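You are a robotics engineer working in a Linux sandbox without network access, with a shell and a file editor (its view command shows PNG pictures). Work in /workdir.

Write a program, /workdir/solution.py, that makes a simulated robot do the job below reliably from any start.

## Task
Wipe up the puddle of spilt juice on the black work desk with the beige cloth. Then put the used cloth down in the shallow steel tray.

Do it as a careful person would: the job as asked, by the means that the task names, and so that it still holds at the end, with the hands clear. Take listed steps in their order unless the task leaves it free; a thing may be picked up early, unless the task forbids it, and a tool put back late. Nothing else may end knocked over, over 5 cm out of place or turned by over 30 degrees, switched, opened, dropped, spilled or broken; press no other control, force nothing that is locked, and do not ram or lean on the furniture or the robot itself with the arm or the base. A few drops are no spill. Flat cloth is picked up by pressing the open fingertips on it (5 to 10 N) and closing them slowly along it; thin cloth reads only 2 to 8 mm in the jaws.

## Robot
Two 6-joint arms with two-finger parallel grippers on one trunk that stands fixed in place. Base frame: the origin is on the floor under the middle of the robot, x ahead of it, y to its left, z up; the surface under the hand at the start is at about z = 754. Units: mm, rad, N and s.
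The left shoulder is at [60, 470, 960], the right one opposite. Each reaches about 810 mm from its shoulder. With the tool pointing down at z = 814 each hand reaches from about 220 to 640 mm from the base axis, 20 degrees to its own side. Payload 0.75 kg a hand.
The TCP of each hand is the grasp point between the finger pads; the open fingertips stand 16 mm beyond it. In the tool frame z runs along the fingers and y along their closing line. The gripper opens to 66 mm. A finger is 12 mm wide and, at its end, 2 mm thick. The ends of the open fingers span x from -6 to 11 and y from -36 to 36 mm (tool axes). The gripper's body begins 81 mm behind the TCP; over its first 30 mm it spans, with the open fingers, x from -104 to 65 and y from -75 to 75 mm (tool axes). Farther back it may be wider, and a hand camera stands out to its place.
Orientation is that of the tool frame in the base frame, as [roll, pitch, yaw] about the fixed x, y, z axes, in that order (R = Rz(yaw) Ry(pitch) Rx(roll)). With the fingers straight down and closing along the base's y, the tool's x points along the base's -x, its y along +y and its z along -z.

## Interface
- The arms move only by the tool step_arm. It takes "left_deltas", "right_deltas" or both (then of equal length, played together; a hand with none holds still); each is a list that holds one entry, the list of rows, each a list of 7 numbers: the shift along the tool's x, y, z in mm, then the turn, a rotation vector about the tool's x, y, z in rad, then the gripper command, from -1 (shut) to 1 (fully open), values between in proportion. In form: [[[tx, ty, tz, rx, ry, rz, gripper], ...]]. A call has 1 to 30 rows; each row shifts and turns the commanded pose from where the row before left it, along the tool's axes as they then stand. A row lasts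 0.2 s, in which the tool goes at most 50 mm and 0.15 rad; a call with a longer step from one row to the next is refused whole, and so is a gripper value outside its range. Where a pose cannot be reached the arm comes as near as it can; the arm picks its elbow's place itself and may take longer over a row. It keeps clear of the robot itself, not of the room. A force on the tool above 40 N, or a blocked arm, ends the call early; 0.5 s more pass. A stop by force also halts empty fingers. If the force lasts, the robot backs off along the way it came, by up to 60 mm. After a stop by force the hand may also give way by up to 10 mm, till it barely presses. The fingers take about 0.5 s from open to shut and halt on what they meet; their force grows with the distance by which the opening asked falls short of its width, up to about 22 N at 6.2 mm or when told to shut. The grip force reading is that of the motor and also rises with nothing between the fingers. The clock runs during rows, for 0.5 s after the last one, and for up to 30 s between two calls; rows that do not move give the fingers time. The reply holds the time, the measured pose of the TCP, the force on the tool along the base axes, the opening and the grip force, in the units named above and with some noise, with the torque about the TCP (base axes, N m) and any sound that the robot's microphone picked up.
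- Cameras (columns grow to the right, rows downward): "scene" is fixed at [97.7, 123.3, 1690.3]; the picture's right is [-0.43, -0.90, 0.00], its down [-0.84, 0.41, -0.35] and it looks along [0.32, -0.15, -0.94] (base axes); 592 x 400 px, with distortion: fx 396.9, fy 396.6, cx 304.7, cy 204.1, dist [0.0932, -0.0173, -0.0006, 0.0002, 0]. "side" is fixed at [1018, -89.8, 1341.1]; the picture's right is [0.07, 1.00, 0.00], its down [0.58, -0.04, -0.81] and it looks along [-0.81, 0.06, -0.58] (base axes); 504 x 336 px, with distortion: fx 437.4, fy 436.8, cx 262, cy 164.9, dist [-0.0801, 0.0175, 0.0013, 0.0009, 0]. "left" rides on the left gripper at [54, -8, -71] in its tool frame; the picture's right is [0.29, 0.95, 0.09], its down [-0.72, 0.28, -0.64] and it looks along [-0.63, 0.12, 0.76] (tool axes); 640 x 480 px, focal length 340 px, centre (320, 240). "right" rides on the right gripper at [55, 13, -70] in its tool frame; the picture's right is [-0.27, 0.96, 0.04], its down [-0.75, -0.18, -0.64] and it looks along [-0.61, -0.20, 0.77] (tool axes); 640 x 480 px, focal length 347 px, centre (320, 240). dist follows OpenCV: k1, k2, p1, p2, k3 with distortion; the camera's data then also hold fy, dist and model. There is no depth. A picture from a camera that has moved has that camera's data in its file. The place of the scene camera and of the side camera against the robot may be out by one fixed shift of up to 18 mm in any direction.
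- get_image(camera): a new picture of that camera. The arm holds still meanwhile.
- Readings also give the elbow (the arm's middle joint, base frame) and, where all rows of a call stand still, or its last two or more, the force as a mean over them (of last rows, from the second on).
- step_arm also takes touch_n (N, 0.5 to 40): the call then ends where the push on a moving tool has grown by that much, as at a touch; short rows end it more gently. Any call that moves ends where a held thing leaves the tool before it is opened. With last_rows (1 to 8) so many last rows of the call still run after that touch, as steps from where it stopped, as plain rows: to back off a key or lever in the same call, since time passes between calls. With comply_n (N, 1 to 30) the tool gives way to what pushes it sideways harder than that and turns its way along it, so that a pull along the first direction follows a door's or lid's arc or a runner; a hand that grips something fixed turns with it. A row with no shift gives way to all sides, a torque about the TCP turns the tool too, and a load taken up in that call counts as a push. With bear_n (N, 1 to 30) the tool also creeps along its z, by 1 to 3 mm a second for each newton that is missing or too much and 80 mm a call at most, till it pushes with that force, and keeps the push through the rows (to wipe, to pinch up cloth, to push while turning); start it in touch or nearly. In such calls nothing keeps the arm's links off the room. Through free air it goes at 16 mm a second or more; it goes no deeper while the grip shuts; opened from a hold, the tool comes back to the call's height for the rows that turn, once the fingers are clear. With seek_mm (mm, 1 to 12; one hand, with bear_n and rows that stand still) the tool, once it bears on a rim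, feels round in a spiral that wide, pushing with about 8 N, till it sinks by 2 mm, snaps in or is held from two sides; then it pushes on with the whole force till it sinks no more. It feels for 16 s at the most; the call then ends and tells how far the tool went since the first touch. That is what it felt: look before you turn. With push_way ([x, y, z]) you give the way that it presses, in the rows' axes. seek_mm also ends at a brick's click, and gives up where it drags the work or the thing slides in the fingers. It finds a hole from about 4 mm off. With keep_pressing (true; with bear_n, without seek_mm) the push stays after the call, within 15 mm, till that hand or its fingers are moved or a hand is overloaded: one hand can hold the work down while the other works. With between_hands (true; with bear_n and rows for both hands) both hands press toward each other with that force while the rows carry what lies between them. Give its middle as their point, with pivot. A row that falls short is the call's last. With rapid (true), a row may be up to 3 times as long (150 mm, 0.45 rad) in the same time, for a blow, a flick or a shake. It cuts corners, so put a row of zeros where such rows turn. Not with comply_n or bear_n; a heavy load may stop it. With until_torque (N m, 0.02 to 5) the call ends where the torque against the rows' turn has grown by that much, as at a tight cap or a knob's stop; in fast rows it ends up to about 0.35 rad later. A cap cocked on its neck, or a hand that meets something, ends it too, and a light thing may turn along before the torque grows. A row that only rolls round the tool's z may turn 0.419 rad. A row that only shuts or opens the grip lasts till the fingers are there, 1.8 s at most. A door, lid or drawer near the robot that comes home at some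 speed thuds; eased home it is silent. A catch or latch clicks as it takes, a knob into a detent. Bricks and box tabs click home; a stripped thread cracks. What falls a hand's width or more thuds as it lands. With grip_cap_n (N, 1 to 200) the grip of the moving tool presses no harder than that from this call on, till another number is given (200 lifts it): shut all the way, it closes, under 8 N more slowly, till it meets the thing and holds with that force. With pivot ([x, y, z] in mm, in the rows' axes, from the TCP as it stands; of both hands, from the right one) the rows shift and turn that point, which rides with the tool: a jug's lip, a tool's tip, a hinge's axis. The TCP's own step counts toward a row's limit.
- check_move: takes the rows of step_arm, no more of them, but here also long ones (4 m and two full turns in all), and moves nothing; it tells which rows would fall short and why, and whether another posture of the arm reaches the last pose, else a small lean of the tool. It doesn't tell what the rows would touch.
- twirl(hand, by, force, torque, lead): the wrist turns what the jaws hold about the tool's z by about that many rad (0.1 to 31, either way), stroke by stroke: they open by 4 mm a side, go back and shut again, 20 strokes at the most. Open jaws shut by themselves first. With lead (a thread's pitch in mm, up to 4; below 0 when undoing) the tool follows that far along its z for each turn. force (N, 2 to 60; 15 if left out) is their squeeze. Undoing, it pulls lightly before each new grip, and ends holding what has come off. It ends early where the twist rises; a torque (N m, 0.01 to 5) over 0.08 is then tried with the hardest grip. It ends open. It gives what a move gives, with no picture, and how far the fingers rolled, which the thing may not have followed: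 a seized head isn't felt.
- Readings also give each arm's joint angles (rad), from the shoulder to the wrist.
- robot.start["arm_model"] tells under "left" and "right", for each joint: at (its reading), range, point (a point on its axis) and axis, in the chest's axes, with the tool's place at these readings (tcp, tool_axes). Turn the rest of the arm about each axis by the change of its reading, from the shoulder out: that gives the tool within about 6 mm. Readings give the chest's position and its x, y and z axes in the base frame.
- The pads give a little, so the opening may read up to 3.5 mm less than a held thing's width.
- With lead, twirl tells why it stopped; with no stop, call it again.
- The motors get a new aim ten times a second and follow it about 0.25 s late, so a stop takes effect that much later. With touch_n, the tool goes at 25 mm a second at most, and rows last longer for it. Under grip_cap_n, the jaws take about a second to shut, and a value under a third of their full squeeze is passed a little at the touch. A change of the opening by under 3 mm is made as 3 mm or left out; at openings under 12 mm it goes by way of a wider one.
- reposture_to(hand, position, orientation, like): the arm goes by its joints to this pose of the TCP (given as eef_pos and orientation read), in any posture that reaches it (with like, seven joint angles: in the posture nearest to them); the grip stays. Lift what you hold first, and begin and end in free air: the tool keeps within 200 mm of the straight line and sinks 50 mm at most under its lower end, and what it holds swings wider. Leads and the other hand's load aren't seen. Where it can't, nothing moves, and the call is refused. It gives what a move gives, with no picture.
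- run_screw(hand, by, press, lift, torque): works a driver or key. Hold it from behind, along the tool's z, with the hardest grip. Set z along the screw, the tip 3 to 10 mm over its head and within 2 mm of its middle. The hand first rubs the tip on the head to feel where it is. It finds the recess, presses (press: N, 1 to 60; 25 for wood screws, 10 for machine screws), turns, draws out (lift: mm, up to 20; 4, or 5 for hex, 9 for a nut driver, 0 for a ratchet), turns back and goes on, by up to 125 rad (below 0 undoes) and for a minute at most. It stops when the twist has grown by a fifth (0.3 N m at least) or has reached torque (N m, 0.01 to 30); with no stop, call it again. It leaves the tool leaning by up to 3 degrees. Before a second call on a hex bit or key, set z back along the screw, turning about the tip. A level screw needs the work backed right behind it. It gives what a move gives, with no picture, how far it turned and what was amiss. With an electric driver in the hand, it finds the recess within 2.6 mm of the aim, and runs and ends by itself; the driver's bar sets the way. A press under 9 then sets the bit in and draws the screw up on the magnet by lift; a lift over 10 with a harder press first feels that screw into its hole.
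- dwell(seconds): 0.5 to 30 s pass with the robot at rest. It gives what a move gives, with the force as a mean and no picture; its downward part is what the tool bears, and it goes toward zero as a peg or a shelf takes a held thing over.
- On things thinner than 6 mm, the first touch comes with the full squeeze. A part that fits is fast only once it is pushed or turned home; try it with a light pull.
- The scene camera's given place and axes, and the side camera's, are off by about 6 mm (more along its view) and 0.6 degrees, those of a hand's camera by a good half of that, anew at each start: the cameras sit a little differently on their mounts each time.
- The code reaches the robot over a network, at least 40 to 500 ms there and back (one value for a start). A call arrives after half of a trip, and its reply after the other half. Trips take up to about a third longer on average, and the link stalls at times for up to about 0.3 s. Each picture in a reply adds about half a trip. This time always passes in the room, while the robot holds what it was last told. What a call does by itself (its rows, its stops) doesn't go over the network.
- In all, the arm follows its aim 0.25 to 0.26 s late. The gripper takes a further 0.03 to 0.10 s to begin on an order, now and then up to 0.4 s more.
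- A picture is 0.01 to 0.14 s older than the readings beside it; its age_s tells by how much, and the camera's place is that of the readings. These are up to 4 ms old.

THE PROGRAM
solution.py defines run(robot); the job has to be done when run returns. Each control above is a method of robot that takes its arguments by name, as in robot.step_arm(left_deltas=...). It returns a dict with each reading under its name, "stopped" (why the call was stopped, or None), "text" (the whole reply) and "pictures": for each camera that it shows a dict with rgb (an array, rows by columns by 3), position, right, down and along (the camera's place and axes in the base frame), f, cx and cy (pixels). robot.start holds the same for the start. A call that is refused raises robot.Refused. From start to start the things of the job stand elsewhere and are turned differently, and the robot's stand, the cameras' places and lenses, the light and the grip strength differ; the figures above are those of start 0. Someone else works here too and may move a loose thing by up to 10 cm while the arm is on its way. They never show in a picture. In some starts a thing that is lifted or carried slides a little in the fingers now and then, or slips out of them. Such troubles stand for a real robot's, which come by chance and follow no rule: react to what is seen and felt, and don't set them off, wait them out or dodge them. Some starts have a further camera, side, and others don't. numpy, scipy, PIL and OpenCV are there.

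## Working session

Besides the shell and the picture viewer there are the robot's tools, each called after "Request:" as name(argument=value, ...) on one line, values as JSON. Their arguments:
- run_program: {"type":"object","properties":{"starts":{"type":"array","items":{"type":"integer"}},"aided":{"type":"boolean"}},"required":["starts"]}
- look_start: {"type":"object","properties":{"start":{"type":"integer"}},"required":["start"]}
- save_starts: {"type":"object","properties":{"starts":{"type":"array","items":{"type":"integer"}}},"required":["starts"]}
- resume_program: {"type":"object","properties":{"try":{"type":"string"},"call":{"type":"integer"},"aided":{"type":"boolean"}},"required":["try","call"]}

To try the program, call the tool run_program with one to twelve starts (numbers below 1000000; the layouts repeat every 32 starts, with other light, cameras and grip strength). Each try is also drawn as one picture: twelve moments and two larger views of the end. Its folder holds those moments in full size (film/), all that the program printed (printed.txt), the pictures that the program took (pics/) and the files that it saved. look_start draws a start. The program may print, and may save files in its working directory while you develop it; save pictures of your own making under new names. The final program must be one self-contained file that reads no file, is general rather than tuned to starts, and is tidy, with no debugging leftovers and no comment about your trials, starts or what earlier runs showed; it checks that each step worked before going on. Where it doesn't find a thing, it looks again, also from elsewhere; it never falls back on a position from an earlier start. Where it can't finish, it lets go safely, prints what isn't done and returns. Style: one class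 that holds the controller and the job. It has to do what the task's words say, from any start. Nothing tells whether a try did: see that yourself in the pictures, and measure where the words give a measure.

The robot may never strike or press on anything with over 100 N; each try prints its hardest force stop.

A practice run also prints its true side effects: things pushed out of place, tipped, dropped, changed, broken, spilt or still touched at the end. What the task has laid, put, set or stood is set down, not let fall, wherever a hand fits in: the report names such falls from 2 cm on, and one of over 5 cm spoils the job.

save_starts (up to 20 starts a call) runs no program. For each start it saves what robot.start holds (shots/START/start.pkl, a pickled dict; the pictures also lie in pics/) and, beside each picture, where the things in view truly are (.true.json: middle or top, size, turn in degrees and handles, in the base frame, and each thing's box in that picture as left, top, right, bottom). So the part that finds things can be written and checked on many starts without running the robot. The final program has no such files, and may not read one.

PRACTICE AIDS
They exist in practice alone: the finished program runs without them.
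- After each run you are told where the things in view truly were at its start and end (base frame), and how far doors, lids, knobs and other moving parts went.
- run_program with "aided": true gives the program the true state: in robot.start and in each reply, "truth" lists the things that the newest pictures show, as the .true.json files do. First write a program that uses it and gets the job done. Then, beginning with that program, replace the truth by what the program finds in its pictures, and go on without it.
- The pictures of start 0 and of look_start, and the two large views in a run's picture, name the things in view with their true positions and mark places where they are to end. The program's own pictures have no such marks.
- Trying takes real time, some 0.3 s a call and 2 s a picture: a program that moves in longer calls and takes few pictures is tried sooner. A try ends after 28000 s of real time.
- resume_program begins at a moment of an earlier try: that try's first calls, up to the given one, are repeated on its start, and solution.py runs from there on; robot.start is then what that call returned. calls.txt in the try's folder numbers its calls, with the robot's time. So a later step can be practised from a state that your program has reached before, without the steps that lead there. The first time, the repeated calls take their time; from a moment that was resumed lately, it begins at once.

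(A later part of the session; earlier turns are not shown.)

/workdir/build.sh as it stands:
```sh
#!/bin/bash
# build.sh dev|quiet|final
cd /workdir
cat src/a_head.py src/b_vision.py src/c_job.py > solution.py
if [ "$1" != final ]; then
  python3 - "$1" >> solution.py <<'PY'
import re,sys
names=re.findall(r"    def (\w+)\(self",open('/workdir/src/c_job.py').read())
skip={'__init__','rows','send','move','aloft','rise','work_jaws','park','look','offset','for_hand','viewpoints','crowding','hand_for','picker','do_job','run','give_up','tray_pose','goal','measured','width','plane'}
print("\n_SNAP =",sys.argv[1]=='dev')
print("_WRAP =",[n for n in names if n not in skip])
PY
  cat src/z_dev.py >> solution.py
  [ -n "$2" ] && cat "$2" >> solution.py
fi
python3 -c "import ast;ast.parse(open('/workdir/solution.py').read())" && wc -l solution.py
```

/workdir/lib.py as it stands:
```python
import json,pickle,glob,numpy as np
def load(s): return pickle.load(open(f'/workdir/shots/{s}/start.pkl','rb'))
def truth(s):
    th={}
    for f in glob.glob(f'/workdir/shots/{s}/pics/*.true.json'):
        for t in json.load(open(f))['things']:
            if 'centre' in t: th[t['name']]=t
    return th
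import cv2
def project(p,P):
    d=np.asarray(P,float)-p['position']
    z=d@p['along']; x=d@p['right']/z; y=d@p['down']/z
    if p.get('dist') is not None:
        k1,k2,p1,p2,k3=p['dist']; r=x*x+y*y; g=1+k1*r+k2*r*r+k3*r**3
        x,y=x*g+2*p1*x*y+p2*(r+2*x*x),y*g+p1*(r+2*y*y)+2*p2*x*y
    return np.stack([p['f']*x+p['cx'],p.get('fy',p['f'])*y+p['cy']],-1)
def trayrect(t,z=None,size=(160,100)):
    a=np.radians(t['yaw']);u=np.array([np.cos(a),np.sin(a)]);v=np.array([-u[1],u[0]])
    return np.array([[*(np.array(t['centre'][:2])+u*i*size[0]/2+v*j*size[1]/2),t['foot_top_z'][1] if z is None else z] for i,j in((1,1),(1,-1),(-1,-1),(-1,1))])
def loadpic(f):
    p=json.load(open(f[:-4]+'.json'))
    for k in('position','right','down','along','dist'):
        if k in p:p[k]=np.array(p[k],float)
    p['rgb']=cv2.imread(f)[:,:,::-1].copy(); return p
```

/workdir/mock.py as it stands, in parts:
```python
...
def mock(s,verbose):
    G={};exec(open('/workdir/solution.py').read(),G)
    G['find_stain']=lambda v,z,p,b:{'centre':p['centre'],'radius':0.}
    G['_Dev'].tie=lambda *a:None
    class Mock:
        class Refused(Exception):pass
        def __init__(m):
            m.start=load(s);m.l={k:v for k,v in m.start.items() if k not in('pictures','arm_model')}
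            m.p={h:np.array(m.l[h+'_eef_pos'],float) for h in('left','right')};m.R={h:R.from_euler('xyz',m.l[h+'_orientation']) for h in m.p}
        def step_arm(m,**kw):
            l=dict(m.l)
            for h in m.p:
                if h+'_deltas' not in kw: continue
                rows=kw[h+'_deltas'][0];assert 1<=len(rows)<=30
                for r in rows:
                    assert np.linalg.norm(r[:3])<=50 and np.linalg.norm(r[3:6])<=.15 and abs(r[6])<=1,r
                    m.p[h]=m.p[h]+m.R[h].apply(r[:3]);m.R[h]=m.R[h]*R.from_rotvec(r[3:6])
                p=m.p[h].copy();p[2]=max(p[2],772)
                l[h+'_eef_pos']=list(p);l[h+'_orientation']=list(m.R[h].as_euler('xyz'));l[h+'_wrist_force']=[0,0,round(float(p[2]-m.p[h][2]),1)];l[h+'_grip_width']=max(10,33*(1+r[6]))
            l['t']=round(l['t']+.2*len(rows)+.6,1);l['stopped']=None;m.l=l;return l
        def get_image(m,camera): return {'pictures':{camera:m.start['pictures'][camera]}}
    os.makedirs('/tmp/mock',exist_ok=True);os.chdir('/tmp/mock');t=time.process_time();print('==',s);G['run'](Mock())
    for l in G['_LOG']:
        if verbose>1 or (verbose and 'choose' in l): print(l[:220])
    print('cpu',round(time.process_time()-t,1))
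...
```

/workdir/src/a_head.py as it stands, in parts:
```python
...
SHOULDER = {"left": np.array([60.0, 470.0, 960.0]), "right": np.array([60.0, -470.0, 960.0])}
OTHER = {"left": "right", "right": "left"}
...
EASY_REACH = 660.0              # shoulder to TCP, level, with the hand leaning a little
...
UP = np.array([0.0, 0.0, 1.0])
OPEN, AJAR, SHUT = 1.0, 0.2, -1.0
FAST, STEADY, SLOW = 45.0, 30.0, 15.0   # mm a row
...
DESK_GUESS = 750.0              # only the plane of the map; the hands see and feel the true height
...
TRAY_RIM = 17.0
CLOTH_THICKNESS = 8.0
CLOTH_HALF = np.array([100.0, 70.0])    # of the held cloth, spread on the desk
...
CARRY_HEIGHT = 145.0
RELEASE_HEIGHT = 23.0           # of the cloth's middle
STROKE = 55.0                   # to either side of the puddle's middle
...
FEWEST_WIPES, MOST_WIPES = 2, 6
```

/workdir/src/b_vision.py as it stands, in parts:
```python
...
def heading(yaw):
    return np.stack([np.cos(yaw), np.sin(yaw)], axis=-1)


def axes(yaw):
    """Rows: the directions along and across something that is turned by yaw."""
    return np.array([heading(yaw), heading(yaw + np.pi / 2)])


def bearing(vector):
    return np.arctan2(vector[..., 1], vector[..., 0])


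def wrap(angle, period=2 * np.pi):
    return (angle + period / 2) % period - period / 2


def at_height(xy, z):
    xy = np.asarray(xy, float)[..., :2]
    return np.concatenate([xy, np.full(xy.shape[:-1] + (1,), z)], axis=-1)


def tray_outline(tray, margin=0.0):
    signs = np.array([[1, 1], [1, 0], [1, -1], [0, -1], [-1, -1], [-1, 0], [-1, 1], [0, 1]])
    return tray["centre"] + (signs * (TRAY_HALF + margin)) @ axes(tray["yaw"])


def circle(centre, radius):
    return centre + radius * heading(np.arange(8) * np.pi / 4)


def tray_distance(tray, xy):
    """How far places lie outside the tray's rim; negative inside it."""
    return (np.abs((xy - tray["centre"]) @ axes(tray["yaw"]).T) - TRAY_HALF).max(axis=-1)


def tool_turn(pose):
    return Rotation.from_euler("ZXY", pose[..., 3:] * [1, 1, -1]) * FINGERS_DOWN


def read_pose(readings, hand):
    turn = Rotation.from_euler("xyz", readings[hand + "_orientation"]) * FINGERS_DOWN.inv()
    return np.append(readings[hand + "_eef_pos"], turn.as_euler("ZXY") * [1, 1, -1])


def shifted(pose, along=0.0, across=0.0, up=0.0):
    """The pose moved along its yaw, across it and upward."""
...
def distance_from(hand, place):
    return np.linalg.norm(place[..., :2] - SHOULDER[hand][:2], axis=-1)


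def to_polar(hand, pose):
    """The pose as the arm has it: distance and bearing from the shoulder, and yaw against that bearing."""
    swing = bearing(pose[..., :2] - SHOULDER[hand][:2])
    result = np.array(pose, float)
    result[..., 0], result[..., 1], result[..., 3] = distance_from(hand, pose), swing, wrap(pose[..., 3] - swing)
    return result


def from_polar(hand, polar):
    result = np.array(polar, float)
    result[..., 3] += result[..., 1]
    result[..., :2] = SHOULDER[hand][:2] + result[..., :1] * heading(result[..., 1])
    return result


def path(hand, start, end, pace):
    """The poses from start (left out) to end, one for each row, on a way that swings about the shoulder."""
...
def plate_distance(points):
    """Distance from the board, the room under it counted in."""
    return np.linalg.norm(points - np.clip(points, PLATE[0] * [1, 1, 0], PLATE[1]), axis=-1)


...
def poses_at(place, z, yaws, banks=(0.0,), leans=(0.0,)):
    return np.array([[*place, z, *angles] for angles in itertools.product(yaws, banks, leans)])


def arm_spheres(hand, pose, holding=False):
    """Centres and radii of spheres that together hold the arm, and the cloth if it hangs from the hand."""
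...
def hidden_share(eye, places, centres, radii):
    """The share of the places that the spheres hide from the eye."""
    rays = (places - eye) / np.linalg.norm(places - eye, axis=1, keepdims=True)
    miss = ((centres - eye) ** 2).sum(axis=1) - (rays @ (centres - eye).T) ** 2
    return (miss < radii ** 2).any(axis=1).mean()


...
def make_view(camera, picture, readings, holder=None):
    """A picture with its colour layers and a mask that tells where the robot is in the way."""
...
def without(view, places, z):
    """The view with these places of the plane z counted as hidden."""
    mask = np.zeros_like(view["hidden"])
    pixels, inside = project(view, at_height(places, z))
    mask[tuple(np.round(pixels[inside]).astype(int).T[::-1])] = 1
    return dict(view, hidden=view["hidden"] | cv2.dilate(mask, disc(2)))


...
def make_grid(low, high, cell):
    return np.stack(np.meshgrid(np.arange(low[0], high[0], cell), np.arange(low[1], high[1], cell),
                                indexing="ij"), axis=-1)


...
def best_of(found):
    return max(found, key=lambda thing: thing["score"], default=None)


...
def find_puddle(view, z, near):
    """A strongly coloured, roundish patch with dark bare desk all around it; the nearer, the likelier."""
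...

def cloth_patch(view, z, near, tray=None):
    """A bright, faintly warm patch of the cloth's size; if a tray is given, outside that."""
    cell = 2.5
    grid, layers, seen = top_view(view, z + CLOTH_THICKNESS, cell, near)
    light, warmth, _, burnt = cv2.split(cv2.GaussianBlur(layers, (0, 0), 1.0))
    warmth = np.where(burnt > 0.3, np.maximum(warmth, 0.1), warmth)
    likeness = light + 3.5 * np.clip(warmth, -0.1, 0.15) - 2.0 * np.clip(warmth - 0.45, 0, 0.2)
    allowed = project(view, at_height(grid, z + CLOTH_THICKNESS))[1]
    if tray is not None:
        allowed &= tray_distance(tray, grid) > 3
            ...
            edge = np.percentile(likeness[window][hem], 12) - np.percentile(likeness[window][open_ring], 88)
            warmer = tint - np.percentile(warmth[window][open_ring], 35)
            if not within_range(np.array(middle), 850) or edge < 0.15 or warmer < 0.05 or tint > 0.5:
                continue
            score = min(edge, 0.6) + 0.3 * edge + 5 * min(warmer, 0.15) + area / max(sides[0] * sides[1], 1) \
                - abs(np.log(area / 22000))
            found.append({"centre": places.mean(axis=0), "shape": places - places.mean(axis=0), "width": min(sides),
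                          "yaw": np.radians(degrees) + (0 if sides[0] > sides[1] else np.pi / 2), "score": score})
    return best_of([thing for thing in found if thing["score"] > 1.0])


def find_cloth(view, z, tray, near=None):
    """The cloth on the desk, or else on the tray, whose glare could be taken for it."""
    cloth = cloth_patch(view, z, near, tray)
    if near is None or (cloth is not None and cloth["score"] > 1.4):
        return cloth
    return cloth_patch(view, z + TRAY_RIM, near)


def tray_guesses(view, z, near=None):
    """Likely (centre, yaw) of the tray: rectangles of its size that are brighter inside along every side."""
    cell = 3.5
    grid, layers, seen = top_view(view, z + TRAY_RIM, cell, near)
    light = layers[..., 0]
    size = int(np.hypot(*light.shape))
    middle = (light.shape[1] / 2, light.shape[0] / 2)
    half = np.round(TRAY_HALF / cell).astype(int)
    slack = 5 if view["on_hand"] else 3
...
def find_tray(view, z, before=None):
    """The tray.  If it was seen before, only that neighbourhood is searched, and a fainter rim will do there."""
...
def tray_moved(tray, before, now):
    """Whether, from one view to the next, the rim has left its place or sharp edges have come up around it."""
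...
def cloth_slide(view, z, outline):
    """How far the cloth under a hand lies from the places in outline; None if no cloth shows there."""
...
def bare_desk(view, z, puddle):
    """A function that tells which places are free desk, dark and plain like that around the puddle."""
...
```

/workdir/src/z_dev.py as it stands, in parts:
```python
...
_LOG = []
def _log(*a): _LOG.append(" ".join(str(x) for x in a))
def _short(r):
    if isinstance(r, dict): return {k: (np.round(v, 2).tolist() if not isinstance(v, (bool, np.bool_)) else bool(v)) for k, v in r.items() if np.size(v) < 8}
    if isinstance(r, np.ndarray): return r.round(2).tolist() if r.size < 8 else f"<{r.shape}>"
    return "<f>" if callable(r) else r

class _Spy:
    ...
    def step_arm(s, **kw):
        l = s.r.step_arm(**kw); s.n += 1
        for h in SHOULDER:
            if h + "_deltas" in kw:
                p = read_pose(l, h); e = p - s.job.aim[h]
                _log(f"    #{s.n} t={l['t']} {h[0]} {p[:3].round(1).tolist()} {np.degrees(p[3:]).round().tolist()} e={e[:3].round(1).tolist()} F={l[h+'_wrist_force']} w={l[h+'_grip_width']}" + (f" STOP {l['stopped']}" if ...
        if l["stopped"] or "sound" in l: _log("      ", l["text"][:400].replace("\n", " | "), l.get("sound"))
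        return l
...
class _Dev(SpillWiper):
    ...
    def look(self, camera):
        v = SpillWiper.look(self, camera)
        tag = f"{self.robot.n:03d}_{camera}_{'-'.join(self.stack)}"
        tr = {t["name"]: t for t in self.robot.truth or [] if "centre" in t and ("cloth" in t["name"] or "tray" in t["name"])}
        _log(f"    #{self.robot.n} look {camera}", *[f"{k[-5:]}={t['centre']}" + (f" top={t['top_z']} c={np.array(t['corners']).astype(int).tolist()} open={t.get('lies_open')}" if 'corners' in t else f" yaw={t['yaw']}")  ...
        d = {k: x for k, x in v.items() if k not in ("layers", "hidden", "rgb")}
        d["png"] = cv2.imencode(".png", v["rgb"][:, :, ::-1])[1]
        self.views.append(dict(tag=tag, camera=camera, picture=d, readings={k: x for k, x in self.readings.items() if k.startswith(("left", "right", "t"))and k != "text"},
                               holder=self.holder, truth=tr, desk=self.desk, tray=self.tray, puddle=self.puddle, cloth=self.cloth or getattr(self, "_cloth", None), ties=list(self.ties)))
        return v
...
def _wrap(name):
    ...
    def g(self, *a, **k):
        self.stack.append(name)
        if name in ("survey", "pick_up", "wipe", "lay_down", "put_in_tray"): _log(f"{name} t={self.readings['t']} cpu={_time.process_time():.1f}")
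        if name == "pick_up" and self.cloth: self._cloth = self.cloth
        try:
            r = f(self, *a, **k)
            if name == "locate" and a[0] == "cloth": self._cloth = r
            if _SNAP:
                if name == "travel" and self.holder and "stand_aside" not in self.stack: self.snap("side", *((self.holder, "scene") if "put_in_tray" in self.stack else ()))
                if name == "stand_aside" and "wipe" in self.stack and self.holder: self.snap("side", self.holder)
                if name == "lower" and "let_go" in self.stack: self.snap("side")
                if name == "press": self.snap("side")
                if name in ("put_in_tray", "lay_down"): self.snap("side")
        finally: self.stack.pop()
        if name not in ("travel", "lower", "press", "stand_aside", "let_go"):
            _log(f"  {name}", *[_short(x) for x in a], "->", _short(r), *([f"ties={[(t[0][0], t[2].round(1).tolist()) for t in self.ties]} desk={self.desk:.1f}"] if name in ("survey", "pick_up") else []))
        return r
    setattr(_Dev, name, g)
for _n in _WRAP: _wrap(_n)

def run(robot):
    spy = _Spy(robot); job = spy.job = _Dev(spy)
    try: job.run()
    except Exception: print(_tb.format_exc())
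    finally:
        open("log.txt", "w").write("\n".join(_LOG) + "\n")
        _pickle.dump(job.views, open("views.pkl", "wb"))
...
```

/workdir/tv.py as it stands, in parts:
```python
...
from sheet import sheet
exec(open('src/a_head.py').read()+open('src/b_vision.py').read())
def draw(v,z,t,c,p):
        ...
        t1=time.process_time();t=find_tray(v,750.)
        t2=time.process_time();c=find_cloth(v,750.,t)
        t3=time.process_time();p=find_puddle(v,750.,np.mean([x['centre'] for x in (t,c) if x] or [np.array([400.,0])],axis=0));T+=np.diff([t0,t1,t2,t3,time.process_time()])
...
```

```bash
cd /workdir && python3 - <<'E'
s=open('src/b_vision.py').read()
def rep(a,b,n=1):
    global s
    assert s.count(a)>=1,a
    s=s.replace(a,b)
rep('''def cloth_patch(view, z, near, tray=None):
    """A bright, faintly warm patch of the cloth's size; if a tray is given, outside that."""''','''def cloth_patches(view, z, near, tray=None):
    """Bright, faintly warm patches of the cloth's size; if a tray is given, outside that."""''')
a=s.index('    return best_of([thing for thing in found if thing["score"] > 1.0])');b=s.index('def tray_guesses')
s=s[:a]+'''    return found


def find_flat_cloth(view, z, tray):
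    return best_of([patch for patch in cloth_patches(view, z, None, tray)
                    if patch["score"] > 1.6 and patch["width"] > 115])


def find_cloth_near(view, z, tray, place):
    """The cloth in any shape, on the desk or on the tray, near the place where it last was."""
    found = [dict(patch, score=patch["score"] - doubt - np.linalg.norm(patch["centre"] - place) / 150)
             for doubt, patches in ((0.0, cloth_patches(view, z, place, tray)),
                                    (0.2, cloth_patches(view, z + TRAY_RIM, place)))
             for patch in patches if doubt == 0 or tray_distance(tray, patch["centre"]) < 10]
    return best_of([patch for patch in found if patch["score"] > 0.6])


'''+s[b:]
open('src/b_vision.py','w').write(s)
s=open('tv.py').read()
rep("find_cloth(v,750.,t)","find_flat_cloth(v,750.,t)")
open('tv.py','w').write(s)
E
cat > src/c_job.py <<'E'


# ---------------------------------------------------------------- the robot at work

class SpillWiper:
    """Drives both arms, and does the job with them."""

    def __init__(self, robot):
        self.robot = robot
        self.readings = robot.start
        self.fixed_cameras = ["scene"] + ["side"] * ("side" in robot.start["pictures"])
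        self.aim = {hand: read_pose(robot.start, hand) for hand in SHOULDER}
        self.jaws = {hand: OPEN for hand in SHOULDER}
        self.holder = None          # the hand that holds the cloth
        self.grip = np.array([[0.0, 0.0, 32.0], [-1.0, 0.0, 0.0]])  # its middle and its ridge, in the tool frame
        self.desk = DESK_GUESS
        self.ties = {}              # for a thing: hand, place on the map, the hand's reading of it less that place
        self.doubted = []           # places from which a thing has seemed to be gone
        self.puddle = self.stain = self.cloth = self.cloth_place = self.tray = self.bare = None
        self.misses = self.wipes = self.placings = 0
        self.clean = self.in_tray = False

    # ---- moving

    def rows(self, hand, poses):
        """The rows that take the hand's aim through these poses."""
        chain = np.vstack([self.aim[hand], poses])
        turns = tool_turn(chain)
        back = turns[:-1].inv()
        self.aim[hand] = chain[-1]
        return np.column_stack([back.apply(np.diff(chain[:, :3], axis=0)), (back * turns[1:]).as_rotvec(),
                                np.full(len(poses), self.jaws[hand])])

    def holds_cloth(self, hand):
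        return self.readings[hand + "_grip_width"] > 1.5

    def send(self, rows):
        """Play each hand's rows; False if they were cut short or the cloth has left the fingers."""
        for first in range(0, max(map(len, rows.values())), 30):
            self.readings = self.robot.step_arm(
                **{hand + "_deltas": [own[first:first + 30].tolist()] for hand, own in rows.items()})
            lost = self.holder is not None and not self.holds_cloth(self.holder)
            if lost:
                print("The cloth has slipped out of the fingers.")
                self.cloth_place, self.holder = read_pose(self.readings, self.holder)[:2], None
            if self.readings["stopped"] or lost:
                self.aim.update({hand: read_pose(self.readings, hand) for hand in rows})
                return False
        for hand in rows:
            reached = read_pose(self.readings, hand)
            if np.linalg.norm(reached[:3] - self.aim[hand][:3]) > 45:
                self.aim[hand] = reached
        return True

    def move(self, hand, *poses, pace=SLOW):
        """Go through the poses; False if the cloth was lost on the way."""
        holder = self.holder
        way = np.vstack([path(hand, start, end, pace) for start, end in zip((self.aim[hand], *poses), poses)])
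        for _ in range(3):
            if self.send({hand: self.rows(hand, way)}):
                return True
            if self.holder != holder:
                return False
            ahead = min(np.linalg.norm(way[:, :3] - self.aim[hand][:3], axis=1).argmin() + 1, len(way) - 1)
            way = np.vstack([path(hand, self.aim[hand], way[ahead], SLOW / 2), way[ahead + 1:]])
        raise RuntimeError(f"the {hand} arm was stopped: {self.readings['stopped']}")

    def aloft(self, pose):
        return shifted(pose, up=max(self.desk + CARRY_HEIGHT - pose[2], 0))

    def rise(self, hand):
        pose = self.aloft(self.aim[hand])
        return pose[2] < self.aim[hand][2] + 25 or self.move(hand, pose, pace=SLOW + 5)

    def travel(self, hand, pose):
        """Bring the hand over the pose, high enough to clear all that lies on the desk."""
        if np.allclose(self.aloft(pose), self.aim[hand]):
            return True
        return self.rise(hand) and self.move(hand, self.aloft(pose), pace=STEADY if hand == self.holder else FAST)

    def descend(self, hand, pose):
        """Come down to the pose; the last stretch makes up for what the soft joints fall short by."""
        if not self.move(hand, shifted(pose, up=25), pace=SLOW + 5):
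            return False
        lag = read_pose(self.readings, hand) - self.aim[hand]
        return self.move(hand, pose - np.append(lag[:3], wrap(lag[3:])).clip(-20, 20), pace=10.0)

    def lower(self, hand, pose):
        return self.travel(hand, pose) and self.descend(hand, pose)

    def press(self, hand, force):
        """Go on down in small steps till the desk pushes back with about that force."""
        step = np.clip(5.0 * (distance_from(hand, self.aim[hand]) / 500) ** 2, 2.5, 6.0)
        friction = self.readings[hand + "_wrist_force"][2]
        free_lag = self.readings[hand + "_eef_pos"][2] - self.aim[hand][2]
        for _ in range(30):
            if not self.move(hand, shifted(self.aim[hand], up=-step)):
                return False
            height, push = self.readings[hand + "_eef_pos"][2], self.readings[hand + "_wrist_force"][2] - friction
            give = height - self.aim[hand][2] - free_lag
            if give > (2 + force / 3.5) * step or (give > step / 2 and push > force):
                return True
            if height < self.desk - 15:
                break
        raise RuntimeError(f"the {hand} hand felt no desk under it")

    def work_jaws(self, hand, opening, steps):
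        rows = np.zeros((steps + 1, 7))
        rows[:, 6] = np.append(np.linspace(self.jaws[hand], opening, steps + 1)[1:], opening)
        self.jaws[hand] = opening
        self.send({hand: rows})

    def park(self, swing=0.0):
        """Draw the empty hands in, high up by their shoulders; swing turns the arms toward each other."""
        ways = {}
        for hand, shoulder in SHOULDER.items():
            pose = from_polar(hand, [220.0, -np.sign(shoulder[1]) * swing, 1020.0, 0.0, 0.0, 0.0])
            if hand != self.holder and np.linalg.norm(pose[:3] - self.aim[hand][:3]) > 30:
                self.rise(hand)
                self.jaws[hand] = OPEN
                ways[hand] = path(hand, self.aim[hand], pose, FAST)
        if ways:
            length = max(map(len, ways.values()))
            self.send({hand: self.rows(hand, np.pad(way, ((0, length - len(way)), (0, 0)), "edge"))
                       for hand, way in ways.items()})

    def strain(self, hand, poses):
        return strain(hand, poses, self.desk, 14.0 if hand == self.holder else 66.0)

    def choose(self, hand, poses, cost, purpose):
        cost = cost + self.strain(hand, poses)
        if not np.isfinite(cost).any():
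            raise RuntimeError(f"the {hand} hand has no pose to {purpose}")
        return poses[cost.argmin()]

    # ---- seeing

    def look(self, camera):
        return make_view(camera, self.robot.get_image(camera=camera)["pictures"][camera], self.readings, self.holder)

    def offset(self, hand, place):
        """What to add to a place on the map to get the hand's reading of it."""
        total, weights = np.zeros(2), 1 / 12.0 ** 2
        for owner, where, offset in self.ties.values():
            weight = 1 / (3.0 ** 2 + (0.015 * np.linalg.norm(place - where)) ** 2 + 6.0 ** 2 * (owner != hand))
            total, weights = total + weight * offset, weights + weight
        return total / weights

    def for_hand(self, hand, place):
        return place + self.offset(hand, place)

    def viewpoints(self):
        """Offers one camera after another for a search, and moves the empty hands between them."""
        for swing in (0.0, 1.7):
            self.park(swing)
            yield from self.fixed_cameras
        for swing in (1.3, 0.6, -0.1, -0.8):
            self.park(swing)
            yield from (hand for hand in SHOULDER if hand != self.holder)

    def search(self, find, *clues):
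        """Look for a thing with find(view, z, *clues) till it is seen, and give it as it lies on the map."""
        for camera in self.viewpoints():
            on_hand = camera in SHOULDER
            thing = find(self.look(camera), self.desk if on_hand else DESK_GUESS, *clues)
            if thing is not None:
                thing["centre"] = thing["centre"] - on_hand * self.offset(camera, thing["centre"])
                break
        self.park()
        return thing

    def locate(self, name, find, *clues):
        thing = self.search(find, *clues)
        if thing is None:
            raise RuntimeError(f"the {name} is nowhere to be seen")
        return thing

    def note_tray(self, tray):
        """Take a new sighting of the tray; if it has been moved, the close look at it no longer counts."""
        if np.linalg.norm(tray["centre"] - self.tray["centre"]) > 8:
            self.ties.pop("tray", None)
        self.tray = tray

    def worth_a_look(self, thing):
        """Whether to look for a thing that seems to be gone: not if it was found right there the last time."""
        new = all(np.linalg.norm(thing["centre"] - place) > 8 for place in self.doubted)
        self.doubted.append(thing["centre"])
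        return new

    def crowding(self, hand, poses, half):
        """For each pose, the share of the rectangle around it that isn't free desk."""
        local = np.array(list(itertools.product(np.linspace(-1, 1, 9), repeat=2))) * half
        places = (poses[:, :2] - self.offset(hand, self.puddle["centre"]))[:, None] \
            + local[:, :1] * heading(poses[:, 3:4]) + local[:, 1:] * heading(poses[:, 3:4] + np.pi / 2)
        return (~self.bare(places) | (tray_distance(self.tray, places) < 15)).mean(axis=1)

    def stand_aside(self, places):
        """Hold the cloth over free desk where the arm hides the fewest of these places from the scene camera."""
        hand, eye = self.holder, np.array(self.robot.start["pictures"]["scene"]["position"])
        now = to_polar(hand, self.aloft(self.aim[hand]))
        poses = from_polar(hand, [[distance, now[1] + swing, *now[2:4], 0.0, min(now[5], 0.3)]
                                  for distance in range(260, 620, 40) for swing in np.arange(-1.4, 1.5, 0.14)])
        hidden = [hidden_share(eye, at_height(places, DESK_GUESS), *arm_spheres(hand, pose, True)) for pose in poses]
        others = arm_spheres(OTHER[hand], self.aim[OTHER[hand]])[0]
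        gap = np.linalg.norm(poses[:, None, :2] - others[:, :2], axis=-1).min(axis=1)
        cost = 20 * np.array(hidden) + 4 * self.crowding(hand, poses, CLOTH_HALF) \
            + np.linalg.norm(poses[:, :2] - self.aim[hand][:2], axis=1) / 300 \
            + np.where((gap < 260) | (plate_distance(poses[:, :3] - 70 * UP) < 90), np.inf, 0)
        return self.travel(hand, self.choose(hand, poses, cost, "stand aside"))

    def hand_for(self, place, preferred):
        near = distance_from(preferred, place) < max(EASY_REACH, distance_from(OTHER[preferred], place))
        return preferred if near else OTHER[preferred]

    def close_look(self, hand, poses, cost):
        """The hand's view from the best of these poses, or from higher up if the board is in the way."""
        poses, cost = np.vstack([poses, shifted(poses, up=60)]), np.append(cost, cost + 10)
        self.lower(hand, self.choose(hand, poses, cost, "take a close look"))
        return self.look(hand)

    def tie(self, name, hand, thing, seen):
        """Keep how the hand's camera places a thing against the map; False if the two don't go together."""
        if seen is not None and np.linalg.norm(seen["centre"] - self.for_hand(hand, thing["centre"])) < 40:
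            self.ties[name] = hand, thing["centre"], seen["centre"] - thing["centre"]
        return name in self.ties

    def survey(self):
        """Make the map, then check the tray and the puddle from close by with the hands that will work there."""
        self.tray = self.locate("tray", find_tray)
        self.cloth = self.locate("cloth", find_flat_cloth, self.tray)
        self.puddle = self.stain = self.locate("puddle", find_puddle, (self.tray["centre"] + self.cloth["centre"]) / 2)
        self.bare = bare_desk(self.look("scene"), DESK_GUESS, self.puddle)
        wiper = self.hand_for(self.puddle["centre"], self.picker())
        placer = self.hand_for(self.tray["centre"], wiper)

        poses, cost = self.tray_poses(placer)
        rim = find_tray(self.close_look(placer, shifted(poses, along=-20, up=32), cost), self.desk, self.tray)
        if self.tie("tray", placer, self.tray, rim):
            self.desk = np.clip(rim["z"] - TRAY_RIM, DESK_GUESS - 12, DESK_GUESS + 15)
        if placer != wiper:
            self.park()

        place = self.for_hand(wiper, self.puddle["centre"])
        poses = poses_at(place, self.desk + 65, np.arange(-3.1, 3.1, 0.2), leans=np.arange(0.0, 0.8, 0.05))
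        view = self.close_look(wiper, shifted(poses, along=-30), (poses[:, 5] / 0.3) ** 2)
        self.tie("puddle", wiper, self.puddle, find_puddle(view, self.desk, place))

    # ---- the steps of the job

    def done_wiping(self):
        return self.wipes >= (FEWEST_WIPES if self.clean else MOST_WIPES)

    def goal(self):
        """Where the cloth is needed next."""
        return (self.tray if self.done_wiping() else self.puddle)["centre"]

    def picker(self):
        """The hand to take the cloth: the one that needs it next, if that one gets to it."""
        return self.hand_for(self.cloth["centre"], min(SHOULDER, key=lambda hand: distance_from(hand, self.goal())))

    def pinch_pose(self, hand, cloth):
        """The pose over the cloth's middle that will fold it along its length, with the tray's rim left out."""
        middle = self.for_hand(hand, cloth["centre"])
        poses = poses_at(middle, self.desk + 22, cloth["yaw"] + np.radians(np.arange(0, 360, 5)),
                         leans=np.arange(0.0, 0.8, 0.07))
        poses = np.vstack([shifted(poses, along, across) for along in (0, 20, -10, -20, -30, -45)
                           for across in (0, -10, 10, -25, 25)])
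        askew = poses[:, 3] - cloth["yaw"]
        rim = [tray_distance(self.tray, shifted(poses, across=across)[:, :2] - middle + cloth["centre"])
               for across in (-40, 0, 40)]
        cost = (wrap(askew, np.pi / 2) / 0.25) ** 2 + 1.5 * np.sin(askew) ** 2 * (150 / cloth["width"]) ** 4 \
            + (poses[:, 5] / 0.35) ** 2 + (np.linalg.norm(poses[:, :2] - middle, axis=1) / 14) ** 2 \
            + 30 * ((np.min(rim, axis=0) < 3) & (np.max(rim, axis=0) > -3))
        return self.choose(hand, poses, cost, "pinch the cloth")

    def pick_up(self):
        """Press the open fingertips on the cloth and close them, so that it hangs from them as a narrow ridge."""
        if self.cloth is None:
            self.cloth = self.locate("cloth", find_cloth_near, self.tray, self.cloth_place)
        hand, cloth = self.picker(), self.cloth
        self.cloth, self.cloth_place = None, cloth["centre"]
        middle, pose = self.for_hand(hand, cloth["centre"]), self.pinch_pose(hand, cloth)
        self.lower(hand, shifted(pose, up=32))
        slide = cloth_slide(self.look(hand), self.desk, middle + cloth["shape"])
        if (slide is None or np.linalg.norm(slide) > 30) and self.worth_a_look(cloth):
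            return
        self.press(hand, 10.0 if self.misses else 7.0)
        if self.wipes == 0 and cloth["width"] > 135:
            self.desk = np.clip(self.readings[hand + "_eef_pos"][2] - 22, self.desk - 10, self.desk + 10)
        self.work_jaws(hand, SHUT, 8)
        if self.holds_cloth(hand):
            hang = np.clip((cloth["width"] - 70) / 2.5, 12, 32)
            self.holder = hand
            self.grip = tool_turn(pose).inv().apply([at_height(0.9 * (middle - pose[:2]), -hang),
                                                     at_height(heading(pose[3]), 0.0)])
        self.rise(hand)
        self.misses += self.holder is None

    def wipe(self):
        """Rub the cloth to and fro over the juice, then look whether any is left."""
        self.note_tray(find_tray(self.look("scene"), DESK_GUESS, self.tray) or self.tray)
        hand, middle = self.holder, self.for_hand(self.holder, self.stain["centre"])
        poses = poses_at(middle, self.desk + 22, np.arange(-3.1, 3.1, 0.1), leans=np.arange(0.0, 0.8, 0.05))
        poses = np.vstack([shifted(poses, along=along) for along in np.arange(-60, 61, 15)])
        cost = (np.linalg.norm(poses[:, :2] - middle, axis=1) / 20) ** 2 + (poses[:, 5] / 0.35) ** 2 \
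            + 15 * self.crowding(hand, poses, CLOTH_HALF + [0, STROKE]) \
            + sum(self.strain(hand, shifted(poses, along, across)) / 4
                  for along in (min(LANES), max(LANES)) for across in (-STROKE, STROKE))
        pose = self.choose(hand, poses, cost, "wipe")
        if not (self.lower(hand, shifted(pose, across=-STROKE, up=20)) and self.press(hand, 7.0)):
            return
        centre = shifted(self.aim[hand], across=STROKE)
        ends = [shifted(centre, lane, STROKE * (-1) ** count) for count, lane in enumerate(LANES)]
        if self.move(hand, *ends, centre) and self.stand_aside(
                np.vstack([circle(self.puddle["centre"], self.puddle["radius"] + 40), tray_outline(self.tray, 20)])):
            self.stain = self.search(find_stain, self.puddle, self.bare) or self.puddle
            self.clean = self.stain["radius"] == 0
            self.wipes += 1

    def let_go(self, pose):
        """Set the cloth down at the pose, open the fingers a little and draw them out of it."""
        hand = self.holder
        if not self.descend(hand, pose):
            return False
        self.holder, self.cloth_place = None, pose[:2] - self.offset(hand, pose[:2])
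        self.work_jaws(hand, AJAR, 3)
        self.park()
        return True

    def lay_down(self, taker):
        """Lay the cloth on free desk, where the taker can pinch it."""
        hand = self.holder
        spots = make_grid(self.puddle["centre"] - 350, self.puddle["centre"] + 350, 25.0).reshape(-1, 2)
        spots = spots[self.bare(spots) & (distance_from(hand, spots) < 720)
                      & (distance_from(taker, spots) < EASY_REACH - 25)]
        if len(spots) == 0:
            raise RuntimeError("there is no free place on the desk for the cloth")
        poses = np.vstack([poses_at(self.for_hand(hand, spot), self.desk + 34,
                                    bearing(spot - SHOULDER[taker][:2]) + np.array([0, np.pi]),
                                    leans=np.arange(0.0, 0.8, 0.15)) for spot in spots])
        cost = 30 * self.crowding(hand, poses, CLOTH_HALF + 15) + (poses[:, 5] / 0.35) ** 2 \
            + (np.maximum(distance_from(taker, poses) - 500, 0) / 60) ** 2 \
            + np.linalg.norm(poses[:, :2] - self.puddle["centre"], axis=1) / 400
        pose = self.choose(hand, poses, cost, "lay the cloth down")
        if self.travel(hand, pose):
            self.let_go(pose)

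    def tray_poses(self, hand):
        """Poses that bring the held cloth to the middle of the tray; the cheap ones lay its ridge along it."""
        poses = poses_at(self.for_hand(hand, self.tray["centre"]), self.desk + RELEASE_HEIGHT,
                         self.tray["yaw"] + np.add.outer([0, np.pi], np.arange(-0.6, 0.61, 0.05)).ravel(),
                         np.arange(-0.8, 0.81, 0.08), np.arange(0.0, 0.9, 0.06))
        middle, ridge = (tool_turn(poses).apply(vector) for vector in self.grip)
        poses[:, :3] -= middle
        poses[:, 2] = np.maximum(poses[:, 2], self.desk + 38)
        return poses, (wrap(bearing(ridge) - self.tray["yaw"], np.pi) / 0.1) ** 2 + (ridge[:, 2] / 0.35) ** 2 \
            + (poses[:, 4] / 0.35) ** 2 + (poses[:, 5] / 0.6) ** 2

    def put_in_tray(self):
        """Set the cloth down in the tray, draw the hand away and look whether it lies there."""
        hand = self.holder
        if not self.stand_aside(tray_outline(self.tray, 30)):
            return
        self.note_tray(self.locate("tray", find_tray, self.tray))
        if self.hand_for(self.tray["centre"], hand) != hand:
            return
        before, pose = self.look("scene"), self.choose(hand, *self.tray_poses(hand), "reach the tray")
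        if not self.travel(hand, pose):
            return
        if tray_moved(self.tray, before, self.look("scene")) and self.worth_a_look(self.tray):
            return
        if self.let_go(pose):
            self.check_tray(before)

    def check_tray(self, before):
        """See whether the cloth lies in the tray; if it doesn't, it is to be picked up again."""
        self.placings += 1
        self.cloth = self.locate("cloth", find_cloth_near, self.tray, self.cloth_place)
        places = self.cloth["centre"] + self.cloth["shape"]
        view = without(self.look("scene"), places, DESK_GUESS + TRAY_RIM + CLOTH_THICKNESS)
        if tray_moved(self.tray, before, view) and self.worth_a_look(self.tray):
            self.note_tray(find_tray(view, DESK_GUESS, self.tray) or self.tray)
        else:
            self.in_tray = np.mean(tray_distance(self.tray, places) < 0) > 0.66
        if not self.in_tray and self.placings == 3:
            raise RuntimeError("too much of the cloth keeps hanging over the rim")

    def do_job(self):
        self.survey()
        for _ in range(30):
            if self.holder is None:
                self.pick_up()
            elif self.hand_for(self.goal(), self.holder) != self.holder:
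                self.lay_down(OTHER[self.holder])
            elif self.done_wiping():
                self.put_in_tray()
            else:
                self.wipe()
            if self.in_tray:
                return
        raise RuntimeError("too many steps had to be done over")

    def give_up(self):
        """Put the cloth down on the desk and draw the hands away."""
        try:
            if self.holder is not None:
                self.lay_down(self.holder)
            self.park()
        except (RuntimeError, self.robot.Refused) as trouble:
            print(f"The hands stay where they are, because {trouble}.")

    def run(self):
        try:
            self.do_job()
        except (RuntimeError, self.robot.Refused) as trouble:
            print(f"Stopping, because {trouble}.")
            self.give_up()
        print("The juice is wiped up." if self.clean else "Not done: wiping up all of the juice.")
        print("The cloth lies in the tray." if self.in_tray else "Not done: putting the cloth in the tray.")


def run(robot):
    SpillWiper(robot).run()
E
python3 - <<'E'
s=open('/workdir/src/c_job.py').read()
s=s.replace('''        if np.allclose(self.aloft(pose), self.aim[hand]):
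            return True
''','')
open('/workdir/src/c_job.py','w').write(s)
s=open('/workdir/build.sh').read()
s=s.replace("'tray_pose',","'tray_poses','strain','holds_cloth','done_wiping','note_tray','search','pinch_pose',")
open('/workdir/build.sh','w').write(s)
s=open('/workdir/src/z_dev.py').read()
s=s.replace("ties=list(self.ties)","ties=list(self.ties.values()), cloth_place=self.cloth_place").replace("for t in self.ties]","for t in self.ties.values()]")
s=s.replace('''name == "lower" and "let_go"''','''name == "descend" and "let_go"''').replace('''("travel", "lower", "press",''','''("travel", "descend", "close_look", "lower", "press",''')
s=s.replace('''for _n in _WRAP: _wrap(_n)
''','''for _n in _WRAP: _wrap(_n)
def _wrapf(name):
    f = globals()[name]
    def g(*a):
        r = f(*a); _log(f"  {name} ->", _short(r)); return r
    globals()[name] = g
for _n in ("find_stain", "cloth_slide", "tray_moved"): _wrapf(_n)
''')
s=s.replace('''            if name == "locate" and''','''            if name == "check_tray": _log("  share", np.mean(tray_distance(self.tray, self.cloth["centre"] + self.cloth["shape"]) < 0).round(2), (axes(self.tray["yaw"]) @ (self.cloth["centre"] - self.tray["centre"])).round()); print(_LOG[-1])
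            if name == "locate" and''')
s=s.replace('''        if l["stopped"] or "sound" in l:''','''        if l["stopped"] or "sound" in l or "short" in l["text"]:''')
open('/workdir/src/z_dev.py','w').write(s)
s=open('/workdir/mock.py').read()
s=s.replace("G['_Dev'].tie=lambda *a:None","""G['_Dev'].tie=lambda *a:None
    G['cloth_slide']=lambda *a:np.zeros(2);G['tray_moved']=lambda *a:False
    G['find_cloth_near']=lambda v,z,t,p:dict(centre=p,shape=np.zeros((1,2)),width=95.,yaw=0.)
    ft=G['find_tray'];G['find_tray']=lambda v,z,b=None:dict(b) if b else ft(v,z)""").replace("l['stopped']=None;","l['stopped']=None;l['text']='';")
open('/workdir/mock.py','w').write(s)
E
./build.sh quiet && python3 mock.py 1 8 13 20 5 114 116 2>&1 | cut -c1-200 | head -120
```

```text
1118 solution.py
== 8
  share 1.0 [-20.   7.]
Traceback (most recent call last):
  File "<string>", line 1113, in run
  File "<string>", line 1024, in run
  File "<string>", line 1006, in do_job
  File "<string>", line 1089, in g
  File "<string>", line 983, in put_in_tray
  File "<string>", line 1100, in g
  File "<string>", line 1045, in _short
numpy._core._exceptions._UFuncNoLoopError: ufunc 'multiply' did not contain a loop with signature matching types (dtype('<U6'), dtype('float64')) -> None

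t 111.4 steps ['survey', 'pick_up', 'wipe', 'wipe', 'put_in_tray']
  choose left <(33600, 6)> <(33600,)> take a close look -> [734.98, 336.32, 831.07, -0.04, -0.16, 0.6]
  choose left <(992, 6)> <(992,)> take a close look -> [733.67, 510.5, 815.0, 0.1, 0.0, 0.55]
  choose left <(25920, 6)> <(25920,)> pinch the cloth -> [546.69, 596.44, 772.0, 0.06, 0.0, 0.0]
  choose left <(8928, 6)> <(8928,)> wipe -> [748.59, 514.99, 772.0, -0.1, 0.0, 0.75]
  choose left <(189, 6)> <(189,)> stand aside -> [353.7, 531.14, 895.0, 0.04, 0.0, 0.3]
  choose left <(8928, 6)> <(8928,)> wipe -> [748.59, 514.99, 772.0, -0.1, 0.0, 0.75]
  choose left <(189, 6)> <(189,)> stand aside -> [353.7, 531.14, 895.0, 0.04, 0.0, 0.3]
  choose left <(189, 6)> <(189,)> stand aside -> [353.7, 531.14, 895.0, 0.04, 0.0, 0.3]
  choose left <(16800, 6)> <(16800,)> reach the tray -> [752.18, 336.28, 796.75, -0.09, -0.16, 0.72]
cpu 3.4
== 13
  share 1.0 [0. 0.]
Traceback (most recent call last):
  File "<string>", line 1113, in run
  File "<string>", line 1024, in run
  File "<string>", line 1006, in do_job
  File "<string>", line 1089, in g
  File "<string>", line 983, in put_in_tray
  File "<string>", line 1100, in g
  File "<string>", line 1045, in _short
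numpy._core._exceptions._UFuncNoLoopError: ufunc 'multiply' did not contain a loop with signature matching types (dtype('<U6'), dtype('float64')) -> None

t 143.8 steps ['survey', 'pick_up', 'wipe', 'wipe', 'lay_down', 'pick_up', 'put_in_tray']
  choose left <(33600, 6)> <(33600,)> take a close look -> [411.15, 160.24, 837.0, -0.03, -0.0, 0.0]
  choose right <(992, 6)> <(992,)> take a close look -> [397.91, -69.52, 815.0, 0.9, 0.0, 0.0]
  choose right <(25920, 6)> <(25920,)> pinch the cloth -> [626.97, -131.78, 772.0, 0.12, 0.0, 0.56]
  choose right <(8928, 6)> <(8928,)> wipe -> [416.55, -46.02, 772.0, 1.2, 0.0, 0.15]
  choose right <(189, 6)> <(189,)> stand aside -> [441.83, -213.48, 895.0, 0.92, 0.0, 0.15]
  choose right <(8928, 6)> <(8928,)> wipe -> [416.55, -46.02, 772.0, 1.2, 0.0, 0.15]
  choose right <(189, 6)> <(189,)> stand aside -> [441.83, -213.48, 895.0, 0.92, 0.0, 0.15]
  choose right <(1260, 6)> <(1260,)> lay the cloth down -> [366.55, -21.02, 784.0, 2.13, 0.0, 0.0]
  choose left <(25920, 6)> <(25920,)> pinch the cloth -> [366.55, -21.02, 772.0, 0.0, 0.0, 0.21]
  choose left <(189, 6)> <(189,)> stand aside -> [279.26, -23.48, 895.0, -0.14, 0.0, 0.21]
  choose left <(16800, 6)> <(16800,)> reach the tray -> [431.5, 159.72, 788.0, -0.03, -0.0, 0.18]
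cpu 7.3
== 20
  share 1.0 [11.  8.]
Traceback (most recent call last):
  File "<string>", line 1113, in run
  File "<string>", line 1024, in run
  File "<string>", line 1006, in do_job
  File "<string>", line 1089, in g
  File "<string>", line 983, in put_in_tray
  File "<string>", line 1100, in g
  File "<string>", line 1045, in _short
numpy._core._exceptions._UFuncNoLoopError: ufunc 'multiply' did not contain a loop with signature matching types (dtype('<U6'), dtype('float64')) -> None

t 121.6 steps ['survey', 'pick_up', 'wipe', 'wipe', 'put_in_tray']
  choose right <(33600, 6)> <(33600,)> take a close look -> [454.08, 5.83, 834.57, 0.48, 0.16, 0.36]
  choose right <(992, 6)> <(992,)> take a close look -> [339.66, -346.78, 815.0, 0.5, 0.0, 0.0]
  choose right <(25920, 6)> <(25920,)> pinch the cloth -> [466.31, -538.83, 772.0, 5.59, 0.0, 0.0]
  choose right <(8928, 6)> <(8928,)> wipe -> [365.99, -332.4, 772.0, -0.6, 0.0, 0.0]
  choose right <(189, 6)> <(189,)> stand aside -> [339.52, -156.52, 895.0, -0.18, 0.0, -0.0]
  choose right <(8928, 6)> <(8928,)> wipe -> [365.99, -332.4, 772.0, -0.6, 0.0, 0.0]
  choose right <(189, 6)> <(189,)> stand aside -> [339.52, -156.52, 895.0, -0.18, 0.0, -0.0]
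  choose right <(189, 6)> <(189,)> stand aside -> [339.52, -156.52, 895.0, -0.18, 0.0, -0.0]
  choose right <(16800, 6)> <(16800,)> reach the tray -> [473.5, 12.64, 802.09, 0.53, 0.24, 0.36]
cpu 3.1
== 5
  share 1.0 [9. 5.]
Traceback (most recent call last):
  File "<string>", line 1113, in run
  File "<string>", line 1024, in run
  File "<string>", line 1006, in do_job
  File "<string>", line 1089, in g
  File "<string>", line 983, in put_in_tray
  File "<string>", line 1100, in g
  File "<string>", line 1045, in _short
numpy._core._exceptions._UFuncNoLoopError: ufunc 'multiply' did not contain a loop with signature matching types (dtype('<U6'), dtype('float64')) -> None

t 144.2 steps ['survey', 'pick_up', 'wipe', 'wipe', 'put_in_tray']
  choose right <(33600, 6)> <(33600,)> take a close look -> [342.78, 58.1, 835.69, 0.84, 0.16, 0.24]
  choose right <(992, 6)> <(992,)> take a close look -> [242.89, -298.68, 815.0, 2.5, 0.0, 0.0]
  choose right <(25920, 6)> <(25920,)> pinch the cloth -> [322.57, -485.83, 772.0, 5.56, 0.0, 0.0]
  choose right <(8928, 6)> <(8928,)> wipe -> [233.7, -282.84, 772.0, 3.0, 0.0, 0.25]
  choose right <(189, 6)> <(189,)> stand aside -> [453.91, -232.44, 895.0, 2.72, 0.0, 0.25]
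  choose right <(8928, 6)> <(8928,)> wipe -> [233.7, -282.84, 772.0, 3.0, 0.0, 0.25]
  choose right <(189, 6)> <(189,)> stand aside -> [453.91, -232.44, 895.0, 2.72, 0.0, 0.25]
  choose right <(189, 6)> <(189,)> stand aside -> [385.87, -205.03, 895.0, 2.86, 0.0, 0.25]
  choose right <(16800, 6)> <(16800,)> reach the tray -> [354.9, 71.61, 803.18, 0.84, 0.16, 0.3]
cpu 7.7
== 114
  share 1.0 [-0.  3.]
```

```bash
cd /workdir && python3 - <<'E'
s=open('/workdir/src/z_dev.py').read()
s=s.replace("def _short(r):\n","def _short(r):\n    if isinstance(r, dict) and 'rgb' in r: return '<view>'\n")
open('/workdir/src/z_dev.py','w').write(s)
E
./build.sh dev && python3 mock.py 0 10 21 23 3 14 30 116 136 27 72 114 22 122 125 135 2>&1 | grep -v "^The\|share" | paste - - - | cut -c1-200 | head -40
```

```text
1119 solution.py
== 10	t 139.8 steps ['survey', 'pick_up', 'wipe', 'wipe', 'lay_down', 'pick_up', 'put_in_tray']	cpu 4.0
== 21	t 137.4 steps ['survey', 'pick_up', 'wipe', 'wipe', 'lay_down', 'pick_up', 'put_in_tray']	cpu 4.0
== 23	t 133.0 steps ['survey', 'pick_up', 'wipe', 'wipe', 'lay_down', 'pick_up', 'put_in_tray']	cpu 3.6
== 3	t 114.4 steps ['survey', 'pick_up', 'wipe', 'wipe', 'put_in_tray']	cpu 3.4
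== 14	t 111.2 steps ['survey', 'pick_up', 'wipe', 'wipe', 'put_in_tray']	cpu 3.6
== 30	t 113.4 steps ['survey', 'pick_up', 'wipe', 'wipe', 'put_in_tray']	cpu 3.7
== 116	t 139.6 steps ['survey', 'pick_up', 'wipe', 'wipe', 'lay_down', 'pick_up', 'put_in_tray']	cpu 3.7
== 136	t 111.8 steps ['survey', 'pick_up', 'wipe', 'wipe', 'put_in_tray']	cpu 3.5
== 27	t 134.4 steps ['survey', 'pick_up', 'wipe', 'wipe', 'lay_down', 'pick_up', 'put_in_tray']	cpu 3.9
== 72	t 139.0 steps ['survey', 'pick_up', 'wipe', 'wipe', 'lay_down', 'pick_up', 'put_in_tray']	cpu 3.7
== 114	t 145.4 steps ['survey', 'pick_up', 'wipe', 'wipe', 'lay_down', 'pick_up', 'put_in_tray']	cpu 4.0
== 22	t 114.2 steps ['survey', 'pick_up', 'wipe', 'wipe', 'put_in_tray']	cpu 3.5
== 122	t 112.4 steps ['survey', 'pick_up', 'wipe', 'wipe', 'put_in_tray']	cpu 3.8
== 125	t 109.4 steps ['survey', 'pick_up', 'wipe', 'wipe', 'put_in_tray']	cpu 3.7
== 135	t 107.6 steps ['survey', 'pick_up', 'wipe', 'wipe', 'put_in_tray']	cpu 3.7
```

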